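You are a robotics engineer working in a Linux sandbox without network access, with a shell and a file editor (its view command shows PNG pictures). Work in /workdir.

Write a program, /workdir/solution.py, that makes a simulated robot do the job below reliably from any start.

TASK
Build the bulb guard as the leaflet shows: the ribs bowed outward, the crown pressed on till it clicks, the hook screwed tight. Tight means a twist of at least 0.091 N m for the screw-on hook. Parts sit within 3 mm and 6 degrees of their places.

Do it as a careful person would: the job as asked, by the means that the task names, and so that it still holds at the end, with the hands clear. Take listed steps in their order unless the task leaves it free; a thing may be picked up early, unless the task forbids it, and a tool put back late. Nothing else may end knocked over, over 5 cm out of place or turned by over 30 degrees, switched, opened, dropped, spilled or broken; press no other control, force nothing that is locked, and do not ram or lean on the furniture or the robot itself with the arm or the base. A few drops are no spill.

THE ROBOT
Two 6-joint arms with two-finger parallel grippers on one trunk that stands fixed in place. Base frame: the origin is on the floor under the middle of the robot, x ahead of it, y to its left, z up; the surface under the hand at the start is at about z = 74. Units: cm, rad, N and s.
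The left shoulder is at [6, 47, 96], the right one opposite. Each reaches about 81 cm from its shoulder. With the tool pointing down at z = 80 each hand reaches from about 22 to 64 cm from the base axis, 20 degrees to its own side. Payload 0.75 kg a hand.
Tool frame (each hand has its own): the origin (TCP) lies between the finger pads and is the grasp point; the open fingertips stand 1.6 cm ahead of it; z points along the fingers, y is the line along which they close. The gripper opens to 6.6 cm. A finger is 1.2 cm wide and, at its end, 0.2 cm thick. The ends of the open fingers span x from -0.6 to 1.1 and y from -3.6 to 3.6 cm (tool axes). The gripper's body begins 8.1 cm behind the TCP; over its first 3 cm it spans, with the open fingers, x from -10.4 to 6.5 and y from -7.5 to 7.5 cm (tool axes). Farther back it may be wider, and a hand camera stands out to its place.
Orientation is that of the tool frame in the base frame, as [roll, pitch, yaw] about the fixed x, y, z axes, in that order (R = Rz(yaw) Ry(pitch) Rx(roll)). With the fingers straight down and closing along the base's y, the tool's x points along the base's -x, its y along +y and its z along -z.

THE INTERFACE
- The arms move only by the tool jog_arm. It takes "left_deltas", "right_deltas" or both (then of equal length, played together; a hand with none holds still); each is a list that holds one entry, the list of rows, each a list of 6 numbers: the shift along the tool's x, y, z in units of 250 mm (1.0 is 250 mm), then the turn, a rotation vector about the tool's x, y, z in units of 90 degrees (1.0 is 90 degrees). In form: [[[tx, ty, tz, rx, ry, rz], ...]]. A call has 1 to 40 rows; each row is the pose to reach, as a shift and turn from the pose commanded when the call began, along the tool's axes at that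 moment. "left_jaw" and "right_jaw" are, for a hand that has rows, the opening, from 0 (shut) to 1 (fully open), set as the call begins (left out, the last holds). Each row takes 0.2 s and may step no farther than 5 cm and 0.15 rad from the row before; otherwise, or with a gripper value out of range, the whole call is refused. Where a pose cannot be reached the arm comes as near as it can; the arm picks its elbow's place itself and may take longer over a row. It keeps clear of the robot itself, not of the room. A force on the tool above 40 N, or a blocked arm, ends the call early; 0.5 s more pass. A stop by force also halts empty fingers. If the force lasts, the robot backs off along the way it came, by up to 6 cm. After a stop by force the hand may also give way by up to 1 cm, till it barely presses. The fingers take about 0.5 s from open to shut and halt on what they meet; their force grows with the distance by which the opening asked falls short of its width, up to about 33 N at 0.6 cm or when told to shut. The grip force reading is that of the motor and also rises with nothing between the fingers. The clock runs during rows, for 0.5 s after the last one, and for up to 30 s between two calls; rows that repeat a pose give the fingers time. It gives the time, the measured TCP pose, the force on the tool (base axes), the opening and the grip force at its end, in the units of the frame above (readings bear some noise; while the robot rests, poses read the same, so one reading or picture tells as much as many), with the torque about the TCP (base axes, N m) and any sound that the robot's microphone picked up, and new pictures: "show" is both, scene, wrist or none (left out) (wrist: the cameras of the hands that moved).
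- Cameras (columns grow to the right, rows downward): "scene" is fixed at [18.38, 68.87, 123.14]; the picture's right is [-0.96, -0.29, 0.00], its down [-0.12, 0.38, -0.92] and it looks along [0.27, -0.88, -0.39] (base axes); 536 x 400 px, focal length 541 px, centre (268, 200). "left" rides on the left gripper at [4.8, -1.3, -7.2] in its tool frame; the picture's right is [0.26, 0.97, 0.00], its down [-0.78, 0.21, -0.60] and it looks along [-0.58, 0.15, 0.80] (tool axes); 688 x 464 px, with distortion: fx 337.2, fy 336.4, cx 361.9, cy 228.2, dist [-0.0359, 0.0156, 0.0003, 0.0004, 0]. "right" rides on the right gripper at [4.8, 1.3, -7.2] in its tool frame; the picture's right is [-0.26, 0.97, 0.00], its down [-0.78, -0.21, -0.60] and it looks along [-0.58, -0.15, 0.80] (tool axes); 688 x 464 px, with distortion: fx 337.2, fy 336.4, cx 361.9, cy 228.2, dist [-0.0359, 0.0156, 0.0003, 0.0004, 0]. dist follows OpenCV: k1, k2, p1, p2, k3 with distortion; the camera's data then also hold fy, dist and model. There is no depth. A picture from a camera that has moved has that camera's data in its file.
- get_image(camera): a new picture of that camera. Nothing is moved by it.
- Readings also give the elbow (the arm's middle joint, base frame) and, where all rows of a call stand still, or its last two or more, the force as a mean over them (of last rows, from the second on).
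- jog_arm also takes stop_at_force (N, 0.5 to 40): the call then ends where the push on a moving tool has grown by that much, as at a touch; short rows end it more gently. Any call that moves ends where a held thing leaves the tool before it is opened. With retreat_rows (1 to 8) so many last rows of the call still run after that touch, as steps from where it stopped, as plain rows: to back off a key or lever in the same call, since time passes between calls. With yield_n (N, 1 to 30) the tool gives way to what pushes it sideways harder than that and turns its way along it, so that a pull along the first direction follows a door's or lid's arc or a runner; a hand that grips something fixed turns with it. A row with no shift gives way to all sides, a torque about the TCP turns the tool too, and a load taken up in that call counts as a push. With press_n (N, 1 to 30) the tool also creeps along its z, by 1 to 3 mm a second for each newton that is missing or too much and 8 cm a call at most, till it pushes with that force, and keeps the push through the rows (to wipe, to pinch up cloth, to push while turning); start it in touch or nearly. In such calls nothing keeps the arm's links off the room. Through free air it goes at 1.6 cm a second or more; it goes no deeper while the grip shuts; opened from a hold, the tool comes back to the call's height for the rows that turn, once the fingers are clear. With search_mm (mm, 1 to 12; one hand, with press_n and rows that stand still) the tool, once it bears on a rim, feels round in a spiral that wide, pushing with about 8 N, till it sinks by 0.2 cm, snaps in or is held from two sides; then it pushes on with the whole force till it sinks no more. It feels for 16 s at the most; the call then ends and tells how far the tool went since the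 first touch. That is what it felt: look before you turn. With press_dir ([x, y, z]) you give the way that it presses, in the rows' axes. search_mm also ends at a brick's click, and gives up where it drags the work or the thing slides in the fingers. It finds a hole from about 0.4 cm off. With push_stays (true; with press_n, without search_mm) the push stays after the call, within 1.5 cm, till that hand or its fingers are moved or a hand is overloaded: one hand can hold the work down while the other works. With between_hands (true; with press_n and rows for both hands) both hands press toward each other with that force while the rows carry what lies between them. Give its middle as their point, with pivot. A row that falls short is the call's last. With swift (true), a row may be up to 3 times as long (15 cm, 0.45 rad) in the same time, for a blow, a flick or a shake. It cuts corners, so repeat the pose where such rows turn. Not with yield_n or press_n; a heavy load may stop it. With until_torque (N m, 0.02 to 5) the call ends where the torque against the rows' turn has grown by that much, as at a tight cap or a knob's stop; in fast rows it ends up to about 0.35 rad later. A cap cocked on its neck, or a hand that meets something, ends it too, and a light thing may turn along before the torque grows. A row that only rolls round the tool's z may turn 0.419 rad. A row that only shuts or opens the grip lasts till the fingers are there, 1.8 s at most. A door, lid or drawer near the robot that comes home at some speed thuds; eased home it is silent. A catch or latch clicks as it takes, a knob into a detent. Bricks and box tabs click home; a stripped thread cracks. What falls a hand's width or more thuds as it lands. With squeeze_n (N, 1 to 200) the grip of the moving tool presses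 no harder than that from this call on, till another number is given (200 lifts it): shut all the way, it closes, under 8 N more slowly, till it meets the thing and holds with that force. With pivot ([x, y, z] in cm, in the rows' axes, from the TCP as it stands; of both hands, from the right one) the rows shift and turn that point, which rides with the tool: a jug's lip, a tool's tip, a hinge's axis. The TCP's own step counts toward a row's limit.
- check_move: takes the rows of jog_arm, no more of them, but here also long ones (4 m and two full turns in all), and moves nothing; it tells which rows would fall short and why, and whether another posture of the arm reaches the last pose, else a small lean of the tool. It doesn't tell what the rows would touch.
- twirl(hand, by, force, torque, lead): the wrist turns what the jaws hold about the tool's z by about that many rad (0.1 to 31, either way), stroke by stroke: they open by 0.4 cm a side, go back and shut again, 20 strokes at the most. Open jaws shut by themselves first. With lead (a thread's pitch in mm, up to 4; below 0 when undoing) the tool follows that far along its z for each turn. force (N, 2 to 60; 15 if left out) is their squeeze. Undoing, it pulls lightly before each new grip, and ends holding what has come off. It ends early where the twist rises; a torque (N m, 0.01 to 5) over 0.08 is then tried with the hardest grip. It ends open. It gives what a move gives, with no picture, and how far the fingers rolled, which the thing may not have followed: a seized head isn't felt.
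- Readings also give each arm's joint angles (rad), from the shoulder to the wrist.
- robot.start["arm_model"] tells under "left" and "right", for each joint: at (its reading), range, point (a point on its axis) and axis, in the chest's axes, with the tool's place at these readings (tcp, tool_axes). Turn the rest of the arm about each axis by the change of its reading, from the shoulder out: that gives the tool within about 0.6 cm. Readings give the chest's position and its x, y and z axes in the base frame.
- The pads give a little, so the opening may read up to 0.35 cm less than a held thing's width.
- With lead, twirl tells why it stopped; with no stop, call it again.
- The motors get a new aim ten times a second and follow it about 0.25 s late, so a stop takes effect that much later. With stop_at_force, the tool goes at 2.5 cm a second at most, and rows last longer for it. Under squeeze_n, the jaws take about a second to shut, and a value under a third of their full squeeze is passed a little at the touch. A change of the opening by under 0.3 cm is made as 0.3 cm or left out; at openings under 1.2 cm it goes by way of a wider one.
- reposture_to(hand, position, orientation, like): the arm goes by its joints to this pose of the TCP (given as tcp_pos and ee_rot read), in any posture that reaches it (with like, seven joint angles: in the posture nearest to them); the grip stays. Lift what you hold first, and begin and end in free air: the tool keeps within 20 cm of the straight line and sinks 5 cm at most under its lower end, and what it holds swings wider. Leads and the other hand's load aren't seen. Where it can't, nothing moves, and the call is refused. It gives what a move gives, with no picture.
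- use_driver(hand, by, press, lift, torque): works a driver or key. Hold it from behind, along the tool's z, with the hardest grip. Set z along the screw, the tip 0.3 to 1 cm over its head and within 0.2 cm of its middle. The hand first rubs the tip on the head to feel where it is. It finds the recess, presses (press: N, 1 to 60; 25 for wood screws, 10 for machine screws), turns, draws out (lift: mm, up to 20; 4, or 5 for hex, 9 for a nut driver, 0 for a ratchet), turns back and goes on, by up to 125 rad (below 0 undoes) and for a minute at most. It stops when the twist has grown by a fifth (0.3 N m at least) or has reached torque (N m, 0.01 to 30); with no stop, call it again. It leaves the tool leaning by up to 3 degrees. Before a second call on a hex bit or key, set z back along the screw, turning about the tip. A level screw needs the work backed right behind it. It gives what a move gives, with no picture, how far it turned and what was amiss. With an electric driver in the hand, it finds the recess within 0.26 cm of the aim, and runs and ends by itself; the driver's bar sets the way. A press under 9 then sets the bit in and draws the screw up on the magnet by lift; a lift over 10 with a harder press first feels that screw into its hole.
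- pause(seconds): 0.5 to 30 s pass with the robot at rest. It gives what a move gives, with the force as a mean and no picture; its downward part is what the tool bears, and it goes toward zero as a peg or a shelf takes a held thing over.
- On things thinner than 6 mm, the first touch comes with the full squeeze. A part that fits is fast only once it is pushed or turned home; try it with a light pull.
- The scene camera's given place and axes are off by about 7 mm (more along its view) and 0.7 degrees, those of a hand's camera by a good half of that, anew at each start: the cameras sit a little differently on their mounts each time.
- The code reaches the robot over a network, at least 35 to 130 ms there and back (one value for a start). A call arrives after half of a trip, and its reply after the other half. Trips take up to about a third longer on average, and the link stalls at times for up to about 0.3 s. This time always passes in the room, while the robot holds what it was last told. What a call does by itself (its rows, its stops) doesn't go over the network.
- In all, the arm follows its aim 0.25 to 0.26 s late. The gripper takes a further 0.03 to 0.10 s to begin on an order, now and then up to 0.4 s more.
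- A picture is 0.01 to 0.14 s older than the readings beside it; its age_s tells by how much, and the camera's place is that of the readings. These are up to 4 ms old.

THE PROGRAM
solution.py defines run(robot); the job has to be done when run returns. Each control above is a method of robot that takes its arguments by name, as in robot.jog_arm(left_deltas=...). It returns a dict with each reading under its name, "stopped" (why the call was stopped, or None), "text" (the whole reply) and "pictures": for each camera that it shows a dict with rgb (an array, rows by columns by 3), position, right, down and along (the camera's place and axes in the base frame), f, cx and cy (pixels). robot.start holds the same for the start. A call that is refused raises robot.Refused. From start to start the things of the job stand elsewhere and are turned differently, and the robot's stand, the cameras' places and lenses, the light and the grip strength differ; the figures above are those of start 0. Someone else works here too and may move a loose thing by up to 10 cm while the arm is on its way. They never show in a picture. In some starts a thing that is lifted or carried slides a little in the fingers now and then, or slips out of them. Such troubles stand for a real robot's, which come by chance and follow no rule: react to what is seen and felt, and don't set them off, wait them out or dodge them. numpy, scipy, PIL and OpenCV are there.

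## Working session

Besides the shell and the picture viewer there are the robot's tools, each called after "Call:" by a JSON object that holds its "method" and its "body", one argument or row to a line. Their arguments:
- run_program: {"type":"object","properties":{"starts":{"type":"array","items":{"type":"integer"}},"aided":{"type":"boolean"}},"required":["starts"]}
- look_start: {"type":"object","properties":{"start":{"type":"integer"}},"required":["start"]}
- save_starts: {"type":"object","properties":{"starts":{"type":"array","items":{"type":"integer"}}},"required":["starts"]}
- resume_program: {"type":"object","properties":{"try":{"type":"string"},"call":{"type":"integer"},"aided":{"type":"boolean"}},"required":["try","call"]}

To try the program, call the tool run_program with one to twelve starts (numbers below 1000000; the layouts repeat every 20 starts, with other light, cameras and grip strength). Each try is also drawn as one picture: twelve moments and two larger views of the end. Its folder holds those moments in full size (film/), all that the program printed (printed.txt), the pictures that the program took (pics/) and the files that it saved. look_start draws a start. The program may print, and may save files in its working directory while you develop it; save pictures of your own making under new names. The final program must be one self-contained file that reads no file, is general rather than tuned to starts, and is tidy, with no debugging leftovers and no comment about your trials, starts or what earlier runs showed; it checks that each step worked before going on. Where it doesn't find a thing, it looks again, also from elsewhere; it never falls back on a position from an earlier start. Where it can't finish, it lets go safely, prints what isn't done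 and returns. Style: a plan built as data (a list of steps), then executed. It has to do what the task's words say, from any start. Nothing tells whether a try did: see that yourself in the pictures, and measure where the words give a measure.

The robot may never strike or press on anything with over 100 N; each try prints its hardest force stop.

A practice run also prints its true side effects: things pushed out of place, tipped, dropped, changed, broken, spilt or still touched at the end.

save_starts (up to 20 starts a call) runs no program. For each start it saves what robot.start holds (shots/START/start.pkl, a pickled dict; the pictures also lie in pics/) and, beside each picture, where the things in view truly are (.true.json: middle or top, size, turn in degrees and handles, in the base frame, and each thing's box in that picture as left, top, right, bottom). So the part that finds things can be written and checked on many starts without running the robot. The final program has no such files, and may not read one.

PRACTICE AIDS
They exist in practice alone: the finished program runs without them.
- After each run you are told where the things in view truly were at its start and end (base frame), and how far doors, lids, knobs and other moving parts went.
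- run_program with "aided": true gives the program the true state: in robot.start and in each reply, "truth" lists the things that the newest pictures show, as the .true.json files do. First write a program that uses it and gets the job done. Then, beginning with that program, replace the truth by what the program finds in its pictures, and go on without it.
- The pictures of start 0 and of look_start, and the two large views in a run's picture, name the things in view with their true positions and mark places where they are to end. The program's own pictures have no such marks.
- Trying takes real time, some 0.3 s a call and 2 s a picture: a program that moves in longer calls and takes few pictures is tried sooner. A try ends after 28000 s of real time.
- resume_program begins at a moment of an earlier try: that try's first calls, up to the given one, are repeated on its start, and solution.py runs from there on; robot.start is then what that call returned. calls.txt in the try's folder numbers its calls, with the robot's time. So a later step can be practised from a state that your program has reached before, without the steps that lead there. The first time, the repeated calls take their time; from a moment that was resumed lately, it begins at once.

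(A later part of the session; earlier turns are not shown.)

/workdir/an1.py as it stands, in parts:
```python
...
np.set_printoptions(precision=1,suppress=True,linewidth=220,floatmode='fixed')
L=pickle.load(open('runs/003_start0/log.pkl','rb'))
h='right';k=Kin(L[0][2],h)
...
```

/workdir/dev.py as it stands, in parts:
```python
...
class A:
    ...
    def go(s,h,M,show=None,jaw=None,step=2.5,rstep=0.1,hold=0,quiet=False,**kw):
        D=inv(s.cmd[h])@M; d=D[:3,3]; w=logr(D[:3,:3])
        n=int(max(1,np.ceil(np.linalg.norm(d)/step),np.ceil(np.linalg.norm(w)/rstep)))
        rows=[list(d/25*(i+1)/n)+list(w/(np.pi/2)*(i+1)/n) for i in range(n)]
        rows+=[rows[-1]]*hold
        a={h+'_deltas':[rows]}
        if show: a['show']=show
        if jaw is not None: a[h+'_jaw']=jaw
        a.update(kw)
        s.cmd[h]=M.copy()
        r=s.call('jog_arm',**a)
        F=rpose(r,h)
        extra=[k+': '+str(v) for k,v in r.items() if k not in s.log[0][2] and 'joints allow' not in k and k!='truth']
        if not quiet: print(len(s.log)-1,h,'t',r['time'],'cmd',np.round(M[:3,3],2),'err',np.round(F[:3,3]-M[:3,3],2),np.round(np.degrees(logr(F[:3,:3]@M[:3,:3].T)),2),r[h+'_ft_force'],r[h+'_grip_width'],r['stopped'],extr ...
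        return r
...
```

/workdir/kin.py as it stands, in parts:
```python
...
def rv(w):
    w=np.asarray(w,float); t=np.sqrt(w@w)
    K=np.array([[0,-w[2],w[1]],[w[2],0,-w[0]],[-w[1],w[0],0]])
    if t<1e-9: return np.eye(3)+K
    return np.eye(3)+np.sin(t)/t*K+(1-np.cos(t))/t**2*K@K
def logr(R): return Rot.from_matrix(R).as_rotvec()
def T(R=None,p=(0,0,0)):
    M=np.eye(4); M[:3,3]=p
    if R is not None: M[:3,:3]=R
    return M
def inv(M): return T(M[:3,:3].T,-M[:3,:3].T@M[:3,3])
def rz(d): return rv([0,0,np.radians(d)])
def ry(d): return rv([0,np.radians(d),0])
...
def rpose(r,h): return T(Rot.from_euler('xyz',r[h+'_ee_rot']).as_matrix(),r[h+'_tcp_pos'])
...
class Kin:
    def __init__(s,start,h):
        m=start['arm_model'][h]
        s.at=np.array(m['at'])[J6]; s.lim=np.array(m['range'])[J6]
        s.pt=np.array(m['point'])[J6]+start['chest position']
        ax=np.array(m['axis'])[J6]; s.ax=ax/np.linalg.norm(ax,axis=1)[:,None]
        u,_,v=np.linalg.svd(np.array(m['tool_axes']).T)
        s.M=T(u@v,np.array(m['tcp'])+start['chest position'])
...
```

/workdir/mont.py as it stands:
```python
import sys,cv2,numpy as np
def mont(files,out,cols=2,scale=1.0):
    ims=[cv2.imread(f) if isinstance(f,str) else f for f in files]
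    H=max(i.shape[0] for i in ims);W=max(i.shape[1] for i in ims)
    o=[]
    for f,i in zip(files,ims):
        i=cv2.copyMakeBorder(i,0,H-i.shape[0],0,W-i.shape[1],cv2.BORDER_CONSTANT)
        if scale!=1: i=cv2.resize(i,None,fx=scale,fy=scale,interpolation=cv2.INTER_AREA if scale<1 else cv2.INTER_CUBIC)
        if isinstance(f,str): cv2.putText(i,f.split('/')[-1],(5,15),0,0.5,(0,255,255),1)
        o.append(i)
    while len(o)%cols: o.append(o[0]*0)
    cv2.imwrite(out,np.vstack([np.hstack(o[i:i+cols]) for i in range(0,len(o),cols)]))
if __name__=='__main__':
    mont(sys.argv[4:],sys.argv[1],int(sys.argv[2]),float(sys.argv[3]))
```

View /workdir/my/a.png

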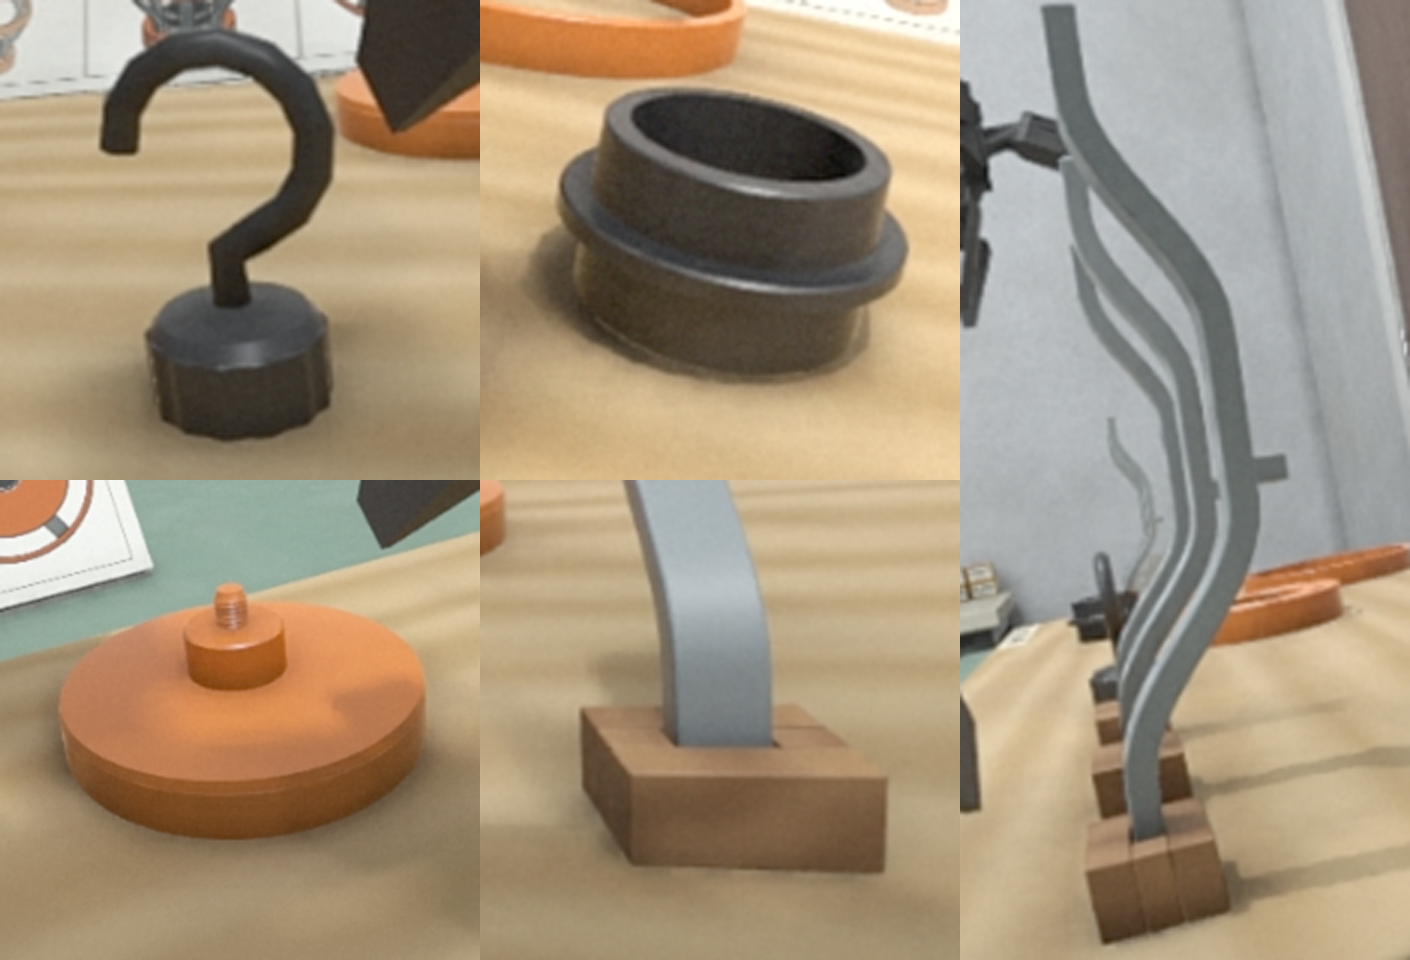

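```bash
cd /workdir && python3 -c "
import cv2,numpy as np,json
def f(im,x,y,r=2):
    p=im[y-r:y+r+1,x-r:x+r+1].reshape(-1,3).mean(0)[::-1]
    q=p+6
    return '%s u%.2f v%.2f l%.2f'%(p.astype(int),np.log(q[0]/q[1]),np.log(q[2]/q[1]),np.log(q.mean()))
d='runs/004_start0/pics/'
for n,pts in {'016_right.png':dict(wood=(200,60),woodsh=(420,20),block=(80,110),blocktop=(60,135),rib=(105,190),hook=(315,125),hooktop=(315,140),crown=(215,205),crowntop=(220,225),finger=(150,300),green=(20,260)),'011_right.png':dict(rib=(392,300),rib2=(410,170),wall=(350,350),side=(100,190),green=(100,50)),'042_left.png':dict(bush=(360,140),bush2=(370,95),collar=(130,110),collars=(130,92),wood=(200,50),sh=(460,90))}.items():
    im=cv2.imread(d+n)
    for k,p in pts.items(): print(n,k,f(im,*p))
for s in range(20):
    o=''
    for c in('left','right','scene'):
        im=cv2.imread(f'shots/{s}/pics/000_{c}.png').astype(np.float32)[...,::-1]+6
        u=np.log(im[...,0]/im[...,1]);v=np.log(im[...,2]/im[...,1]);l=np.log(im.mean(2))
        w=(u>0.03)&(u<0.33)&(v<-0.2)&(v>-0.62)&(l>4.2); g=(u>0.45)&(v<-0.45)&(l>4.3)
        o+=' | wood %.2f %.2f %.2f or %.2f %.2f %.2f'%(*[np.median(a[w]) for a in(u,v,l)],*[np.median(a[g])-np.median(a[w]) for a in(u,v,l)])
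    print(s,o)
" 2>&1 | grep -v Warn
```

```text
016_right.png wood [138 113  74] u0.19 v-0.39 l4.74
016_right.png woodsh [152 128  88] u0.16 v-0.35 l4.86
016_right.png block [90 62 38] u0.34 v-0.43 l4.24
016_right.png blocktop [157 117  76] u0.28 v-0.40 l4.82
016_right.png rib [159 169 173] u-0.06 v0.02 l5.16
016_right.png hook [36 33 28] u0.07 v-0.13 l3.65
016_right.png hooktop [39 40 42] u-0.04 v0.03 l3.84
016_right.png crown [123  60  22] u0.67 v-0.86 l4.31
016_right.png crowntop [148  77  38] u0.62 v-0.63 l4.55
016_right.png finger [34 29 21] u0.13 v-0.28 l3.55
016_right.png green [108 132 118] u-0.19 v-0.11 l4.83
011_right.png rib [65 71 69] u-0.08 v-0.03 l4.32
011_right.png rib2 [63 41 24] u0.37 v-0.46 l3.89
011_right.png wall [148 154 156] u-0.04 v0.01 l5.07
011_right.png side [201 174 130] u0.14 v-0.28 l5.16
011_right.png green [ 90 115 101] u-0.23 v-0.13 l4.69
042_left.png bush [88 85 82] u0.03 v-0.04 l4.52
042_left.png bush2 [46 35 21] u0.23 v-0.40 l3.70
042_left.png collar [197  95  33] u0.70 v-0.93 l4.74
042_left.png collars [168  80  28] u0.70 v-0.91 l4.59
042_left.png wood [226 183 123] u0.21 v-0.38 l5.21
042_left.png sh [140 114  78] u0.20 v-0.36 l4.76
0  | wood 0.20 -0.37 5.00 or 0.42 -0.26 -0.18 | wood 0.16 -0.34 4.91 or 0.43 -0.25 -0.14 | wood 0.19 -0.37 5.00 or 0.44 -0.22 -0.15
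1  | wood 0.16 -0.32 5.07 or 0.43 -0.29 -0.19 | wood 0.20 -0.36 4.96 or 0.43 -0.31 -0.13 | wood 0.19 -0.35 4.87 or 0.45 -0.24 -0.17
2  | wood 0.16 -0.34 4.93 or 0.42 -0.30 -0.18 | wood 0.15 -0.32 4.91 or 0.44 -0.31 -0.23 | wood 0.20 -0.35 5.03 or 0.45 -0.35 -0.28
3  | wood 0.18 -0.36 5.01 or 0.38 -0.36 -0.09 | wood 0.16 -0.35 4.91 or 0.45 -0.27 -0.27 | wood 0.16 -0.33 4.92 or 0.45 -0.22 -0.22
4  | wood 0.18 -0.32 5.06 or 0.44 -0.23 -0.28 | wood 0.17 -0.31 5.04 or 0.44 -0.29 -0.23 | wood 0.18 -0.32 4.85 or 0.46 -0.24 -0.14
5  | wood 0.18 -0.32 4.95 or 0.38 -0.34 -0.00 | wood 0.16 -0.32 4.99 or 0.46 -0.26 -0.30 | wood 0.19 -0.35 4.87 or 0.45 -0.23 -0.25
6  | wood 0.16 -0.33 5.00 or 0.35 -0.32 -0.04 | wood 0.19 -0.34 5.15 or 0.43 -0.26 -0.34 | wood 0.20 -0.35 4.94 or 0.47 -0.26 -0.35
7  | wood 0.17 -0.31 5.08 or 0.43 -0.33 -0.28 | wood 0.23 -0.35 5.04 or 0.44 -0.29 -0.28 | wood 0.18 -0.32 4.90 or 0.44 -0.26 -0.16
8  | wood 0.17 -0.34 4.85 or 0.42 -0.28 -0.15 | wood 0.16 -0.33 5.00 or 0.44 -0.25 -0.18 | wood 0.14 -0.35 4.85 or 0.47 -0.24 -0.22
9  | wood 0.19 -0.36 5.04 or 0.43 -0.26 -0.27 | wood 0.19 -0.40 5.11 or 0.42 -0.28 -0.27 | wood 0.25 -0.40 4.94 or 0.45 -0.26 -0.24
10  | wood 0.23 -0.38 4.96 or 0.44 -0.24 -0.30 | wood 0.21 -0.36 4.86 or 0.44 -0.28 -0.29 | wood 0.17 -0.37 4.88 or 0.45 -0.26 -0.28
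11  | wood 0.16 -0.36 5.03 or 0.43 -0.26 -0.25 | wood 0.18 -0.35 4.99 or 0.44 -0.34 -0.14 | wood 0.17 -0.36 4.95 or 0.46 -0.27 -0.32
12  | wood 0.19 -0.36 4.98 or 0.36 -0.31 -0.04 | wood 0.10 -0.32 5.00 or 0.45 -0.31 -0.29 | wood 0.16 -0.34 4.80 or 0.45 -0.21 -0.28
13  | wood 0.26 -0.40 5.05 or 0.43 -0.21 -0.30 | wood 0.19 -0.35 5.17 or 0.42 -0.31 -0.18 | wood 0.18 -0.33 4.98 or 0.44 -0.25 -0.17
14  | wood 0.20 -0.37 5.01 or 0.39 -0.32 -0.16 | wood 0.15 -0.35 5.01 or 0.44 -0.35 -0.25 | wood 0.20 -0.34 4.83 or 0.45 -0.24 -0.13
15  | wood 0.16 -0.32 5.08 or 0.43 -0.28 -0.27 | wood 0.21 -0.31 4.84 or 0.43 -0.28 -0.19 | wood 0.18 -0.34 4.98 or 0.46 -0.28 -0.25
16  | wood 0.19 -0.34 4.99 or 0.46 -0.20 -0.27 | wood 0.18 -0.36 4.76 or 0.43 -0.26 -0.26 | wood 0.17 -0.33 4.92 or 0.45 -0.22 -0.22
17  | wood 0.16 -0.32 4.96 or 0.45 -0.34 -0.27 | wood 0.19 -0.34 4.64 or 0.44 -0.33 -0.14 | wood 0.18 -0.32 4.89 or 0.44 -0.23 -0.15
18  | wood 0.15 -0.33 4.94 or 0.43 -0.26 -0.21 | wood 0.17 -0.35 5.05 or 0.43 -0.29 -0.26 | wood 0.22 -0.37 4.88 or 0.43 -0.21 -0.24
19  | wood 0.16 -0.31 5.07 or 0.39 -0.35 -0.24 | wood 0.17 -0.33 5.02 or 0.43 -0.27 -0.26 | wood 0.14 -0.31 4.90 or 0.46 -0.21 -0.20
```

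```bash
cd /workdir && cat > vis.py <<'EOF'
import cv2, numpy as np
from kin import *
WOOD, BLOCK, ORANGE, GREY, BLACK, FINGER, HOLE, INK, ROOM = range(9)
def apply(M,p): return p@M[:3,:3].T+M[:3,3]
def sig(x): return 0.5+0.5*np.tanh(x)
def twist(x): return T(rv(x[3:6]),x[:3])
def untwist(M): return np.r_[M[:3,3],logr(M[:3,:3])]

class Mesh:
    def __init__(s,parts,marks=(),floor=False):
        """parts: list of (grid of points (rows, cols, 3), paint, closed); marks: (polygon, paint)"""
        verts=[];faces=[];paint=[];edges=[];n=0;nf=0
        for grid,col in parts:
            r,c=grid.shape[:2]
            i,j=np.meshgrid(np.arange(r-1),np.arange(c),indexing='ij'); i=i.ravel();j=j.ravel();k=(j+1)%c
            f=np.c_[i*c+j,i*c+k,(i+1)*c+k,(i+1)*c+j]+n
            me=i*c+j+nf
            edges.append(np.c_[f[:,1],f[:,2],me,i*c+k+nf])
            edges.append(np.c_[f[:,2],f[:,3],me,me+c][i<r-2])
            verts.append(grid.reshape(-1,3));faces.append(f);paint+=[col]*len(f);n+=r*c;nf+=len(f)
        s.verts=np.vstack(verts);s.faces=np.vstack(faces);s.paint=np.array(paint);s.floor=floor
        q=s.verts[s.faces]
        nrm=np.cross(q[:,2]-q[:,0],q[:,3]-q[:,1]); s.normal=nrm/(np.linalg.norm(nrm,axis=1)[:,None]+1e-12)
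        s.centre=q.mean(1)
        s.edges=np.vstack(edges)
        s.sharp=(s.normal[s.edges[:,2]]*s.normal[s.edges[:,3]]).sum(1)<0.6
        s.mark_a=np.vstack([p for p,_ in marks]) if marks else np.zeros((0,3))
        s.mark_b=np.vstack([np.roll(p,-1,0) for p,_ in marks]) if marks else np.zeros((0,3))
        s.mark_paint=np.concatenate([[c]*len(p) for p,c in marks]) if marks else np.zeros(0,int)
        s.A=np.vstack([s.verts[s.edges[:,0]],s.mark_a]); s.B=np.vstack([s.verts[s.edges[:,1]],s.mark_b])
        s.mid=(s.verts.max(0)+s.verts.min(0))/2; s.radius=np.linalg.norm(s.verts-s.mid,axis=1).max()

def circle(r,z,n=40):
    a=np.arange(n)*2*np.pi/n; r=r*(1+(np.pi/n)**2/3)
    return np.c_[r*np.cos(a),r*np.sin(a),np.full(n,z)]
def lathe(profile,n=40): return np.array([circle(r,z,n) for r,z in profile])
def rect(x0,x1,y0,y1,z): return np.array([[x0,y0,z],[x1,y0,z],[x1,y1,z],[x0,y1,z]],float)
def capped(rings):
    rings=list(rings)
    return np.array([np.tile(rings[0].mean(0),(len(rings[0]),1))]+rings+[np.tile(rings[-1].mean(0),(len(rings[0]),1))])
def box(x0,x1,y0,y1,z0,z1): return capped([rect(x0,x1,y0,y1,z0),rect(x0,x1,y0,y1,z1)])
def sweep(path,section):
    """path in x-z; section (across, y)"""
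    path=np.array(path,float); d=np.diff(path,axis=0); d/=np.linalg.norm(d,axis=1)[:,None]
    t=np.vstack([d[:1],d[:-1]+d[1:],d[-1:]]); t/=(t*np.vstack([d,d[-1:]])).sum(1)[:,None]
    return capped([np.c_[p[0]+section[:,0]*u[1],section[:,1],p[1]-section[:,0]*u[0]] for p,u in zip(path,t)])

class Picture:
    maps={}
    def __init__(s,pic):
        rgb=np.ascontiguousarray(pic['rgb']); s.h,s.w=rgb.shape[:2]
        s.f=np.array([pic['f'],pic.get('fy',pic['f'])]); s.c=np.array([pic['cx'],pic['cy']])
        if 'dist' in pic:
            K=np.array([[s.f[0],0,s.c[0]],[0,s.f[1],s.c[1]],[0,0,1]])
            mx,my=cv2.initUndistortRectifyMap(K,np.array(pic['dist'],float),None,K,(s.w,s.h),cv2.CV_32FC1)
            rgb=cv2.remap(rgb,mx,my,cv2.INTER_CUBIC,borderMode=cv2.BORDER_REPLICATE)
        s.rgb=cv2.GaussianBlur(rgb.astype(np.float32),(0,0),0.6); s.raw=rgb
        u_,_,v_=np.linalg.svd(np.array([pic['right'],pic['down'],pic['along']]).T)
        s.read=T(u_@v_,pic['position'])
        g=np.log(s.rgb+6); u=g[...,0]-g[...,1]; v=g[...,2]-g[...,1]; l=np.log(s.rgb.mean(2)+6)
        w=(u>0.05)&(u<0.32)&(v<-0.22)&(v>-0.55)&(l>4.3)
        u0,v0,l0=[np.median(a[w]) for a in(u,v,l)] if w.sum()>2000 else (0.18,-0.34,5.0)
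        u=u-u0;v=v-v0;l=l-l0; s.u,s.v,s.l=u,v,l
        lit=sig((l+1.0)/0.15)
        s.soft={ORANGE:sig((u-0.23)/0.07)*sig((l+1.3)/0.15),
                GREY:sig((v-0.17)/0.07)*sig((u+0.35)/0.04)*sig((-u-0.05)/0.06)*lit,
                BLACK:sig((-l-0.72)/0.2)*sig((0.25-u)/0.08),
                WOOD:sig((0.09-u)/0.04)*sig((u+0.15)/0.05)*sig((0.17-v)/0.06)*lit,
                BLOCK:sig((u-0.08)/0.04)*sig((0.3-u)/0.05),
                HOLE:sig((-l-0.6)/0.25)*sig((u-0.1)/0.08)}
        s.soft[FINGER]=s.soft[BLACK]
    def pix(s,p): return p[...,:2]/np.maximum(p[...,2:],0.5)*s.f+s.c
    def ray(s,px): 
        px=np.asarray(px,float); return np.concatenate([(px-s.c)/s.f,np.ones(px.shape[:-1]+(1,))],-1)

class Render:
    """items: list of (mesh, pose in the camera frame)"""
    def __init__(s,pic,items):
        s.pic=pic;s.items=items;polys=[];N=[];C=[];own=[];paint=[];key=[];s.front=[]
        for k,(m,M) in enumerate(items):
            v=apply(M,m.verts);n=m.normal@M[:3,:3].T;c=apply(M,m.centre)
            front=(n*c).sum(1)<0; s.front.append(front)
            q=pic.pix(v)[m.faces]
            ok=front&(v[m.faces][...,2].min(1)>1.0)&(q.max(1)>0).all(1)&(q.min(1)<[pic.w,pic.h]).all(1)
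            polys.append(q[ok]);N.append(n[ok]);C.append(c[ok]);own.append(np.full(ok.sum(),k));paint.append(m.paint[ok])
            key.append(np.linalg.norm(c[ok],axis=1)+1e3*m.floor)
        polys=np.round(np.vstack(polys)*8).astype(np.int32)
        s.N=np.vstack(N+[[[0,0,-1.]]]);s.C=np.vstack(C+[[[0,0,1e4]]]);s.own=np.concatenate(own+[[-1]]);s.paint=np.concatenate(paint+[[ROOM]])
        s.ids=np.full((pic.h,pic.w),-1,np.int32)
        for i in np.argsort(-np.concatenate(key)).tolist(): cv2.fillConvexPoly(s.ids,polys[i],i,8,3)
    def at(s,px):
        return s.ids[np.clip(np.round(px[:,1]).astype(int),0,s.pic.h-1),np.clip(np.round(px[:,0]).astype(int),0,s.pic.w-1)]
    def edges(s,k,step=3.0):
        m,M=s.items[k];front=s.front[k];pic=s.pic
        f1,f2=front[m.edges[:,2]],front[m.edges[:,3]]
        up=(apply(M,m.mark_a)@M[:3,2])<0
        take=np.flatnonzero(np.r_[(f1!=f2)|(f1&f2&m.sharp),up])
        sign=np.r_[np.where(f1,1.,-1),np.ones(len(up))][take]
        crease=np.r_[f1&f2,np.zeros(len(up),bool)][take]
        paint=np.r_[m.paint[m.edges[:,2]],m.mark_paint][take]
        a,b=apply(M,m.A[take]),apply(M,m.B[take])
        ok=(a[:,2]>1)&(b[:,2]>1)
        d=pic.pix(b)-pic.pix(a);L=np.linalg.norm(d,axis=1)*ok
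        end=np.cumsum(L); t=np.arange(step/2,end[-1] if len(end) else 0,step); e=np.searchsorted(end,t); t=1-(end[e]-t)/L[e]
        p=a[e]+t[:,None]*(b[e]-a[e]);px=pic.pix(p)
        n=np.c_[-d[e,1],d[e,0]]/L[e,None]*sign[e,None]
        ok=(px>4).all(1)&(px<[pic.w-5,pic.h-5]).all(1)
        for off in(-1.5,2.0,0):
            i=s.at(px+off*n); gap=((p-s.C[i])*s.N[i]).sum(1)
            depth=(s.C[i]*s.N[i]).sum(1)/np.minimum((p*s.N[i]).sum(1),-1e-6)
            hidden=((1-depth)*np.linalg.norm(p,axis=1)>0.3)&~((s.own[i]==k)&(gap>-0.06))
            ok&=~hidden
        behind=s.paint[s.at(px+2.5*n)]
        E=dict(edge=take[e],t=t,px=px,n=n,paint=paint[e],plain=crease[e]|(behind==paint[e])|((behind==FINGER)&(paint[e]==BLACK))|((behind==BLACK)&(paint[e]==FINGER)),behind=behind)
        E={key:v[ok] for key,v in E.items()}
        E['P']=m.A[E['edge']]+E['t'][:,None]*(m.B[E['edge']]-m.A[E['edge']])
        return E

def seek(pic,E,reach):
    """look along each normal for the edge; returns offset and weight"""
    px,n=E['px'],E['n']; N=len(px)
    if N==0: return np.zeros(0),np.zeros(0)
    s=np.arange(-reach-3,reach+3.01,0.5)
    X=(px[:,None]+s[None,:,None]*n[:,None]).astype(np.float32)
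    get=lambda im,i: cv2.remap(im,X[i,:,0],X[i,:,1],cv2.INTER_LINEAR,borderMode=cv2.BORDER_REPLICATE)
    rgb=get(pic.rgb,slice(None))
    grad=np.linalg.norm(rgb[:,2:]-rgb[:,:-2],axis=2)[:,4:-4]   # at s[5:-5]
    ss=s[5:-5]
    score=np.zeros_like(grad)
    for c in np.unique(E['paint']):
        i=(E['paint']==c)&~E['plain']
        if not i.any(): continue
        if c==INK:
            l=get(pic.l,i); score[i]=np.clip((np.minimum(l[:,:-10],l[:,10:])-l[:,5:-5])/0.25,0,1)
            grad[i]=((l[:,:-10]+l[:,10:])/2-l[:,5:-5])*100
        else:
            m=get(pic.soft[c],i); score[i]=(m[:,:-10]+m[:,2:-8])/2-(m[:,10:]+m[:,8:-2])/2
    if reach<=3: score[E['plain']]=0.6
    peak=np.zeros(grad.shape,bool); peak[:,1:-1]=(grad[:,1:-1]>=grad[:,:-2])&(grad[:,1:-1]>grad[:,2:])
    merit=np.clip(score,0,1)*grad/(grad+8)*peak/(1+0.5*(ss/reach)**2)
    j=np.clip(merit.argmax(1),1,len(ss)-2); r=np.arange(N)
    a,b,c=grad[r,j-1],grad[r,j],grad[r,j+1]
    off=ss[j]+0.5*np.clip(0.5*(a-c)/np.minimum(a-2*b+c,-1e-6),-.5,.5)
    w=np.clip((score[r,j]-0.2)/0.3,0,1)*np.clip((b-3)/10,0,1)*peak[r,j]*np.where(E['plain'],0.4,1)
    return off,w

COL={WOOD:(255,0,255),BLOCK:(0,255,255),ORANGE:(0,255,0),GREY:(255,0,0),BLACK:(0,255,255),FINGER:(255,255,0),HOLE:(0,255,255),INK:(0,0,255)}
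def overlay(pic,items,z=2,crop=None,found=3):
    R=Render(pic,items); im=cv2.resize((255*(pic.raw/255.)**0.8).astype(np.uint8),None,fx=z,fy=z,interpolation=cv2.INTER_CUBIC)
    for k in range(len(items)):
        E=R.edges(k,2.5 if z>2 else 3)
        for p,c in zip(E['px'],E['paint']): cv2.circle(im,tuple(np.round(((p+0.5)*z-0.5)*8).astype(int).tolist()),6 if z<3 else 9,COL[c],-1,cv2.LINE_AA,3)
    if crop: x,y,w,h=crop; im=im[int(y*z):int((y+h)*z),int(x*z):int((x+w)*z)]
    return im[...,::-1].copy()
EOF
cat > shapes.py <<'EOF'
from vis import *
G=dict(cR=3.9,cr=2.03,cH=1.6,sR=2.97,sw=0.56,sl=1.08,ring=4.7,
 bR=1.97,br=1.6,bF=2.5,bz0=1.2,bz1=1.5,bH=2.5,bR2=2.0,
 hR=5.9,hr=5.5,hH=1.4,
 kR=4.3,kH=1.2,kb=1.1,kbz=2.4,ks=0.3,ksz=3.3,
 nR=1.28,nH=1.3,nH2=1.6,nr2=0.9,lz=4.0,lR=1.5,lw=0.25,
 rt=0.44,rw=1.0,r1=1.7,r2=5.4,r3=9.0,r4=12.2,rH=13.8,rb=2.2,rtop=0.3,rc=0.6,nz=6.6,nx=0.5,nh=0.35,nw=1.0,
 Bx=1.75,By=2.3,Bz=1.2,bx=15.5,by=37.0,
 lx=-5.5,rx=-6.3,y0=20.5,dy=6.2)
def rounded(path,c):
    path=np.array(path,float);out=[path[0]]
    for a,b,d in zip(path,path[1:],path[2:]):
        p=b+(a-b)/np.linalg.norm(a-b)*c;q=b+(d-b)/np.linalg.norm(d-b)*c
        out+=[(1-t)**2*p+2*t*(1-t)*b+t*t*q for t in(0,.33,.67,1)]
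    return out+[path[-1]]
def build(G):
    g=type('g',(),G);S={}
    S['collar']=Mesh([(lathe([(g.cr,.8),(g.cr,0),(g.cR,0),(g.cR,g.cH),(g.cr,g.cH),(g.cr,.8)]),ORANGE)],
        [(rect(g.sR-g.sw/2,g.sR+g.sw/2,-g.sl/2,g.sl/2,g.cH)@rz(30+60*k).T,HOLE) for k in range(6)])
    S['bush']=Mesh([(lathe([(g.br,1),(g.br,0),(g.bR,0),(g.bR,g.bz0),(g.bF,g.bz0),(g.bF,g.bz1),(g.bR2,g.bz1),(g.bR2,g.bH),(g.br,g.bH),(g.br,1)],32),BLACK)])
    S['hoop']=Mesh([(lathe([(g.hr,.7),(g.hr,0),(g.hR,0),(g.hR,g.hH),(g.hr,g.hH),(g.hr,.7)],48),ORANGE)])
    S['crown']=Mesh([(lathe([(0,0),(g.kR,0),(g.kR,g.kH),(2.7,g.kH),(g.kb,g.kH)]),ORANGE),(lathe([(g.kb,g.kH),(g.kb,g.kbz),(g.ks,g.kbz),(g.ks,g.ksz),(0,g.ksz)],20),ORANGE)])
    loop=[(0,g.nH2),(0,2.3)]+[(g.lR*np.cos(a),g.lz+g.lR*np.sin(a)) for a in np.radians(np.linspace(-50,195,10))]
    S['hook']=Mesh([(lathe([(0,0),(g.nR,0),(g.nR,g.nH),(g.nr2,g.nH2),(0,g.nH2)],24),BLACK),(sweep(loop,circle(g.lw,0,10)),BLACK)])
    line=rounded([(0,0),(0,g.r1),(g.rb,g.r2),(g.rb,g.r3),(g.rtop,g.r4),(g.rtop,g.rH)],g.rc)
    S['rib']=Mesh([(sweep(line,rect(-g.rt/2,g.rt/2,-g.rw/2,g.rw/2,0)),GREY),(box(g.rb+g.rt/2,g.rb+g.rt/2+g.nx,-g.nw/2,g.nw/2,g.nz-g.nh,g.nz),GREY)])
    xs=np.linspace(-g.bx,g.bx,7);ys=np.linspace(-g.by,g.by,14)
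    rim=np.array([(x,ys[0]) for x in xs[:-1]]+[(xs[-1],y) for y in ys[:-1]]+[(x,ys[-1]) for x in xs[:0:-1]]+[(xs[0],y) for y in ys[:0:-1]])
    ring=lambda s,z: np.c_[rim*s,np.full(len(rim),z)]
    S['board']=Mesh([(np.array([ring(0,-2.1),ring(1,-2.1),ring(1,0),ring(.8,0),ring(.6,0),ring(.4,0),ring(.2,0),ring(0,0)]),WOOD)],[(circle(g.ring,0,48),INK)],floor=True)
    S['blocks']=Mesh([(box(x-g.Bx/2,x+g.Bx/2,y-g.By/2,y+g.By/2,0,g.Bz),BLOCK) for x,y in holders(G)])
    return S
def holders(G): return [(G['lx'],G['y0']+G['dy']*k) for k in range(3)]+[(G['rx'],-G['y0']-G['dy']*k) for k in range(3)]
F=dict(x0=-0.55,x1=0.55,xb0=-1.5,xb1=1.5,t0=0.2,tb=3.0,tip=1.6,zb=-4.0,gap=0.0)
def fingers(w,F=F):
    g=type('g',(),F);parts=[]
    for sgn in(1,-1):
        rings=[]
        for t in np.linspace(1,0,5):
            y=sorted([sgn*(w/2+g.gap),sgn*(w/2+g.gap+g.t0+(g.tb-g.t0)*t)])
            rings.append(rect(g.x0+(g.xb0-g.x0)*t,g.x1+(g.xb1-g.x1)*t,y[0],y[1],g.tip+(g.zb-g.tip)*t))
        parts.append((capped(rings),FINGER))
    return Mesh(parts)
EOF
cat > t1.py <<'EOF'
import pickle,time
from shapes import *
from mont import mont
L=pickle.load(open('runs/004_start0/log.pkl','rb'))+pickle.load(open('runs/003_start0/log.pkl','rb'))[131:134]
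V=[(h,r,Picture(p)) for n,a,r,c in L for h,p in r['pictures'].items() if h!='scene']
S=build(G)
B=T(rz(-3.05),[44,-8.2,76.1])
W={'board':B,'blocks':B,'collar':B,'bush':B@T(None,[-7.5,13,0]),'hoop':B@T(None,[7.5,19,0]),'crown':B@T(None,[8.5,-17,0]),'hook':B@T(rz(-90),[-7,-12.5,0])}
for i,(x,y) in enumerate(holders(G)): W['rib%d'%i]=B@T(ry(3),[x,y,0])
if __name__=='__main__':
    out=[]
    for k in (3,8,17,33):
        h,r,p=V[k];C=inv(p.read)
        t=time.time()
        items=[(S[n.rstrip('012345')],C@M) for n,M in W.items()]+[(fingers(r[h+'_grip_width']),C@rpose(r,h))]
        R=Render(p,items);t1=time.time();E=[R.edges(k) for k in range(len(items))];t2=time.time();[seek(p,e,6) for e in E];print(t1-t,t2-t1,time.time()-t2,len(V))
        out.append(overlay(p,items,1))
    mont(out,'my/a.png')
EOF
python3 t1.py
```

```text
0.00706934928894043 0.01460719108581543 0.025302886962890625 34
0.010307550430297852 0.01584911346435547 0.017560958862304688 34
0.00855708122253418 0.02987360954284668 0.00876927375793457 34
0.00504302978515625 0.07265973091125488 0.011557340621948242 34
```

View /workdir/my/a.png

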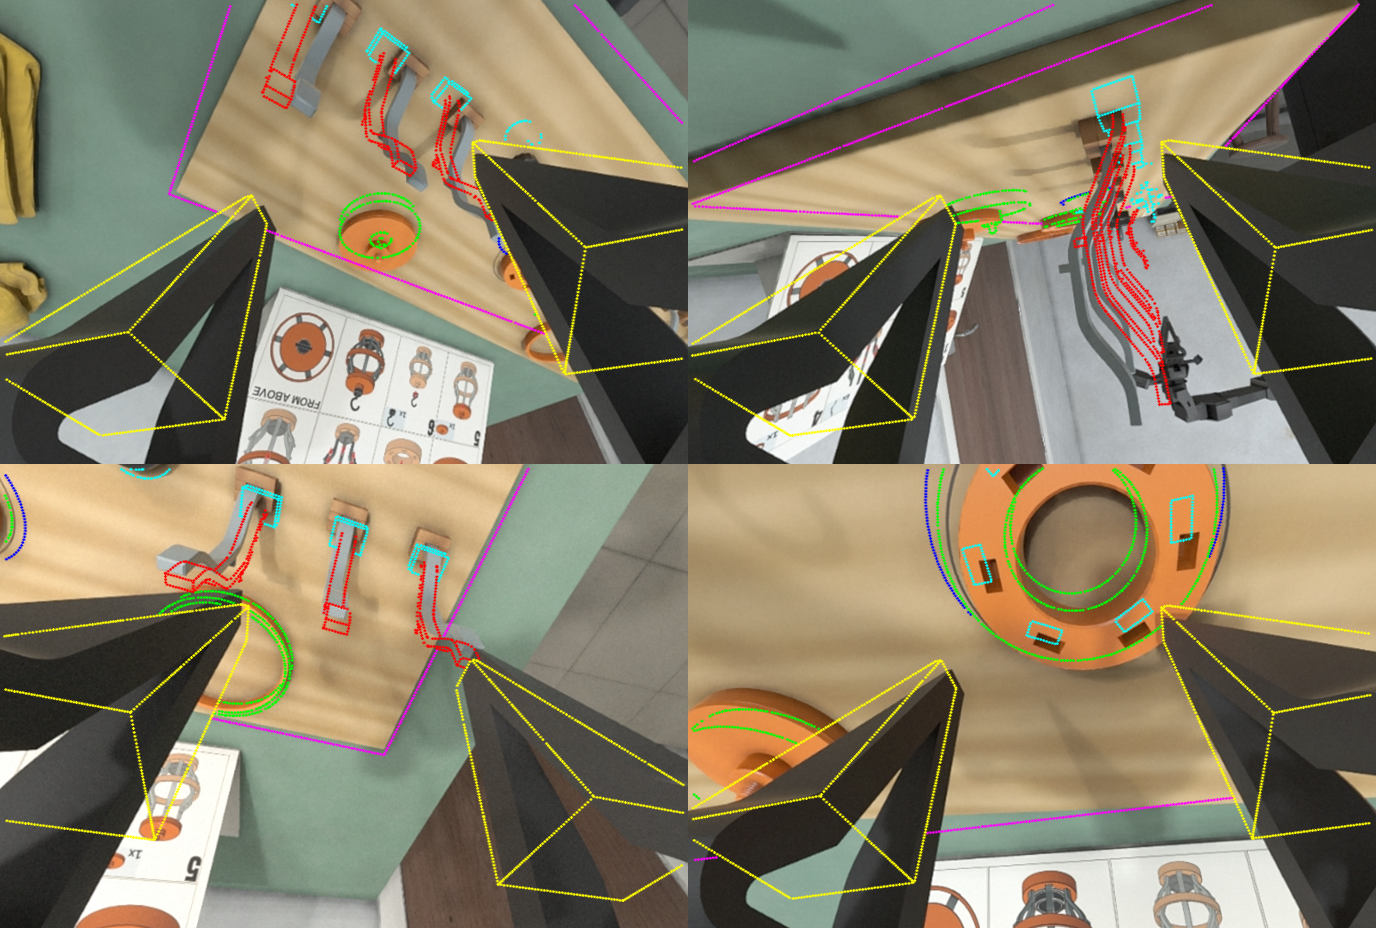

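```bash
cd /workdir && cat >> vis.py <<'EOF'

def best_shift(pic,Es,span,depth=3.0):
    """image shift that best lays the outlines on their colours"""
    g=np.arange(-span,span+1,2.0 if span>12 else 1.0); D=np.stack(np.meshgrid(g,g),-1).reshape(-1,2); total=np.zeros(len(D))
    for E in Es:
        for c in np.unique(E['paint']):
            i=np.flatnonzero((E['paint']==c)&~E['plain'])
            if c==INK or len(i)==0: continue
            wt=min(1,60/len(i))**0.5; k=max(1,len(i)//150); i=i[::k]
            m=cv2.GaussianBlur(pic.soft[c],(0,0),depth/2)
            for sgn in(1,-1):
                X=((E['px'][i]-sgn*depth*E['n'][i])[None]+D[:,None]).astype(np.float32)
                total+=sgn*k*wt*cv2.remap(m,X[...,0],X[...,1],cv2.INTER_LINEAR,borderMode=cv2.BORDER_REPLICATE).sum(1)
    return D[(total/(1+0.2*(D**2).sum(1)/span**2)).argmax()]

def residual(pic,M,E):
    p=apply(M,E['P']); r=((pic.pix(p)-E['hit'])*E['n']).sum(1)
    a=E['n']*pic.f/p[:,2:]; g=np.c_[a,-(a*p[:,:2]).sum(1)/p[:,2]]
    return r,np.c_[g,np.cross(p,g)]

def solve(pics,model,x,x0,info,reaches=(10,6,3,2),use=None):
    """model(x) -> per picture a list of (mesh, pose in the camera's frame)"""
    x=np.array(x,float)
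    for reach in reaches:
        base=model(x); found={}
        for v,(pic,items) in enumerate(zip(pics,base)):
            R=Render(pic,items)
            for k in range(len(items)):
                if use and not use(v,k): continue
                E=R.edges(k)
                if len(E['t'])<4: continue
                off,E['w']=seek(pic,E,reach); E['hit']=E['px']+off[:,None]*E['n']; found[v,k]=E
        D={key:np.zeros((6,len(x))) for key in found}; back={key:inv(base[key[0]][key[1]][1]) for key in found}
        for j in range(len(x)):
            y=x.copy();y[j]+=1e-5;moved=model(y)
            for (v,k) in found:
                d=(moved[v][k][1]@back[v,k]-np.eye(4))/1e-5; D[v,k][:,j]=d[0,3],d[1,3],d[2,3],d[2,1],d[0,2],d[1,0]
        now=base
        for scale in(reach/2,reach/3,max(reach/5,0.5),max(reach/5,0.5)):
            H=info.copy();b=info@(x0-x)
            for (v,k),E in found.items():
                r,J=residual(pics[v],now[v][k][1],E); E['r']=r
                w=E['w']/(1+(r/scale)**2/2)**2/max(scale,1.0)**2; J=J@D[v,k]
                H+=J.T@(J*w[:,None]); b-=J.T@(w*r)
            x=x+np.linalg.solve(H,b); now=model(x)
    return x,H,found
EOF
cat > ba.py <<'EOF'
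import pickle,time,json,sys
import shapes
from shapes import *
from mont import mont
from t1 import V,W
np.set_printoptions(precision=2,suppress=True,linewidth=200)
names=list(W); B=W['board']
O={n:np.zeros(6) for n in names}
def world(G,O):
    Wd=dict(W)
    for i,(x,y) in enumerate(holders(G)): Wd['rib%d'%i]=B@T(ry(3),[x,y,0])
    return {n:Wd[n]@twist(O[n]) for n in names}
def items(S,Wd,C,v):
    h,r,p=V[v];Ci=inv(C)
    return [(S[n.rstrip('012345')],Ci@Wd[n]) for n in names]+[(FM,inv(p.read)@rpose(r,h))]
FM=fingers(6.4,dict(F,x1=0.8,xb1=2.2,tb=4,zb=-5.5))
S=build(G);Wd=world(G,O);C=[]
try:
    C,G2,O=pickle.load(open('ba.pkl','rb'));G.update(G2)
except FileNotFoundError:
  for v,(h,r,p) in enumerate(V):
    R=Render(p,items(S,Wd,p.read,v)); d=best_shift(p,[R.edges(k) for k in range(len(names))],50)
    x=np.r_[0,0,0,d[1]/337,-d[0]/337,0]
    x,H,f=solve([p],lambda x:[items(S,Wd,p.read@twist(x),v)],x,np.zeros(6),np.diag([1,1,1,400,400,400.]),(16,12,8,6,4),use=lambda v,k:k<len(names))
    C.append(p.read@twist(x))
fixed={'cR','cH','bx','by','Bz','rH','rw','y0','dy','lx','rx','nw'}
gk=[k for k in G if k not in fixed]
ok=[(n,j) for n in names for j in ({'board':[],'blocks':[0,1,5],'collar':[0,1,5],'hook':[0,1,5]}.get(n,[0,1,3,4,5] if 'rib' in n else [0,1]))]
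gk+=['lx']
for reach in eval(sys.argv[1]):
    S=build(G);Wd=world(G,O);found={}
    for v,(h,r,p) in enumerate(V):
        R=Render(p,items(S,Wd,C[v],v))
        for k,n in enumerate(names):
            E=R.edges(k)
            if len(E['t'])<4: continue
            off,E['w']=seek(p,E,reach);E['hit']=E['px']+off[:,None]*E['n'];found[v,n]=E
    for it in range(2):
        S=build(G);Wd=world(G,O)
        N=6*len(V)+len(gk)+len(ok);H=np.zeros((N,N));b=np.zeros(N)
        def res(S,Wd,v,n):
            E=found[v,n];m=S[n.rstrip('012345')];E['P']=m.A[E['edge']]+E['t'][:,None]*(m.B[E['edge']]-m.A[E['edge']])
            return residual(V[v][2],inv(C[v])@Wd[n],E)
        alts=[(build(dict(G,**{k:G[k]+1e-3})),world(dict(G,**{k:G[k]+1e-3}),O)) for k in gk]+[(S,world(G,dict(O,**{n:O[n]+1e-3*np.eye(6)[j]}))) for n,j in ok]
        st=[]
        for (v,n),E in found.items():
            r,Jc=res(S,Wd,v,n);J=np.zeros((len(r),N));J[:,6*v:6*v+6]=-Jc
            for j,(S2,W2) in enumerate(alts):
                m=n.rstrip('012345')
                if np.abs(S2[m].A-S[m].A).max()>1e-9 or np.abs(W2[n]-Wd[n]).max()>1e-9: J[:,6*len(V)+j]=(res(S2,W2,v,n)[0]-r)/1e-3
            sc=max(reach/4,0.5);w=E['w']/(1+(r/sc)**2/2)**2
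            H+=J.T@(J*w[:,None]);b-=J.T@(w*r);st.append((n,(abs(r)<1)&(E['w']>0.2)))
        H+=np.eye(N)*5;d=np.linalg.solve(H,b)
        for v in range(len(V)): C[v]=C[v]@twist(d[6*v:6*v+6])
        for j,k in enumerate(gk): G[k]+=d[6*len(V)+j]
        for j,(n,i) in enumerate(ok): O[n][i]+=d[6*len(V)+len(gk)+j]
    print(reach,{n:round(np.concatenate([s for m,s in st if m==n]).mean(),2).item() for n in names})
print({k:round(float(G[k]),3) for k in G});print({n:np.r_[o[:3],np.degrees(o[3:])].round(2).tolist() for n,o in O.items()})
pickle.dump((C,G,O),open('ba.pkl','wb'))
S=build(G);Wd=world(G,O)
mont([overlay(V[v][2],items(S,Wd,C[v],v),1,crop=(0,0,688,400)) for v in(3,8,10,13,17,25,27,29,33)],'my/a.png',3,0.9)
EOF
time python3 ba.py "(10,8,8,6,6,4,3,3)"
```

```text
10 {'board': 0.68, 'blocks': 0.31, 'collar': 0.58, 'bush': 0.2, 'hoop': 0.52, 'crown': 0.45, 'hook': 0.27, 'rib0': 0.26, 'rib1': 0.31, 'rib2': 0.33, 'rib3': 0.26, 'rib4': 0.23, 'rib5': 0.16}
8 {'board': 0.72, 'blocks': 0.5, 'collar': 0.61, 'bush': 0.23, 'hoop': 0.53, 'crown': 0.51, 'hook': 0.4, 'rib0': 0.38, 'rib1': 0.41, 'rib2': 0.43, 'rib3': 0.41, 'rib4': 0.4, 'rib5': 0.3}
8 {'board': 0.72, 'blocks': 0.52, 'collar': 0.61, 'bush': 0.22, 'hoop': 0.53, 'crown': 0.53, 'hook': 0.49, 'rib0': 0.37, 'rib1': 0.39, 'rib2': 0.42, 'rib3': 0.45, 'rib4': 0.43, 'rib5': 0.33}
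6 {'board': 0.73, 'blocks': 0.53, 'collar': 0.62, 'bush': 0.23, 'hoop': 0.53, 'crown': 0.53, 'hook': 0.52, 'rib0': 0.38, 'rib1': 0.41, 'rib2': 0.42, 'rib3': 0.44, 'rib4': 0.42, 'rib5': 0.34}
6 {'board': 0.72, 'blocks': 0.52, 'collar': 0.62, 'bush': 0.24, 'hoop': 0.53, 'crown': 0.52, 'hook': 0.51, 'rib0': 0.38, 'rib1': 0.39, 'rib2': 0.42, 'rib3': 0.44, 'rib4': 0.42, 'rib5': 0.34}
4 {'board': 0.73, 'blocks': 0.52, 'collar': 0.63, 'bush': 0.25, 'hoop': 0.53, 'crown': 0.52, 'hook': 0.41, 'rib0': 0.39, 'rib1': 0.41, 'rib2': 0.42, 'rib3': 0.45, 'rib4': 0.43, 'rib5': 0.34}
3 {'board': 0.83, 'blocks': 0.86, 'collar': 0.87, 'bush': 0.64, 'hoop': 0.88, 'crown': 0.87, 'hook': 0.71, 'rib0': 0.7, 'rib1': 0.74, 'rib2': 0.73, 'rib3': 0.8, 'rib4': 0.8, 'rib5': 0.72}
3 {'board': 0.84, 'blocks': 0.86, 'collar': 0.87, 'bush': 0.63, 'hoop': 0.89, 'crown': 0.88, 'hook': 0.73, 'rib0': 0.7, 'rib1': 0.76, 'rib2': 0.74, 'rib3': 0.81, 'rib4': 0.81, 'rib5': 0.73}
{'cR': 3.9, 'cr': 2.104, 'cH': 1.6, 'sR': 3.006, 'sw': 0.537, 'sl': 1.04, 'ring': 4.655, 'bR': 2.117, 'br': 1.696, 'bF': 2.497, 'bz0': 1.197, 'bz1': 1.427, 'bH': 2.474, 'bR2': 2.044, 'hR': 5.932, 'hr': 5.546, 'hH': 1.375, 'kR': 4.257, 'kH': 1.256, 'kb': 1.193, 'kbz': 2.528, 'ks': 0.323, 'ksz': 3.333, 'nR': 1.3, 'nH': 1.043, 'nH2': 1.025, 'nr2': 1.303, 'lz': 3.79, 'lR': 1.405, 'lw': 0.27, 'rt': 0.447, 'rw': 1.0, 'r1': 2.67, 'r2': 5.504, 'r3': 9.447, 'r4': 11.963, 'rH': 13.8, 'rb': 2.201, 'rtop': 0.476, 'rc': 0.803, 'nz': 6.775, 'nx': 0.5, 'nh': 0.345, 'nw': 1.0, 'Bx': 1.944, 'By': 2.431, 'Bz': 1.2, 'bx': 15.5, 'by': 37.0, 'lx': -5.301, 'rx': -6.3, 'y0': 20.5, 'dy': 6.2}
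{'board': [0.0, 0.0, 0.0, 0.0, 0.0, 0.0], 'blocks': [-0.71, 0.0, 0.0, 0.0, 0.0, 0.0], 'collar': [0.0, 0.01, 0.0, 0.0, 0.0, -0.05], 'bush': [-0.0, 0.01, 0.0, 0.0, 0.0, 0.0], 'hoop': [0.05, 0.01, 0.0, 0.0, 0.0, 0.0], 'crown': [-0.01, -0.01, 0.0, 0.0, 0.0, 0.0], 'hook': [-0.0, -0.01, 0.0, 0.0, 0.0, -0.39], 'rib0': [-0.75, -0.01, 0.0, -0.12, 0.19, 0.09], 'rib1': [-0.76, 0.0, 0.0, 0.01, 0.25, 0.13], 'rib2': [-0.79, 0.02, 0.0, -0.04, 0.41, -0.11], 'rib3': [-0.75, -0.0, 0.0, -0.04, 0.2, 0.21], 'rib4': [-0.75, -0.02, 0.0, -0.14, 0.2, 0.08], 'rib5': [-0.75, -0.03, 0.0, -0.14, 0.16, 0.44]}
real	0m45.096s
user	0m57.925s
sys	0m4.440s
```

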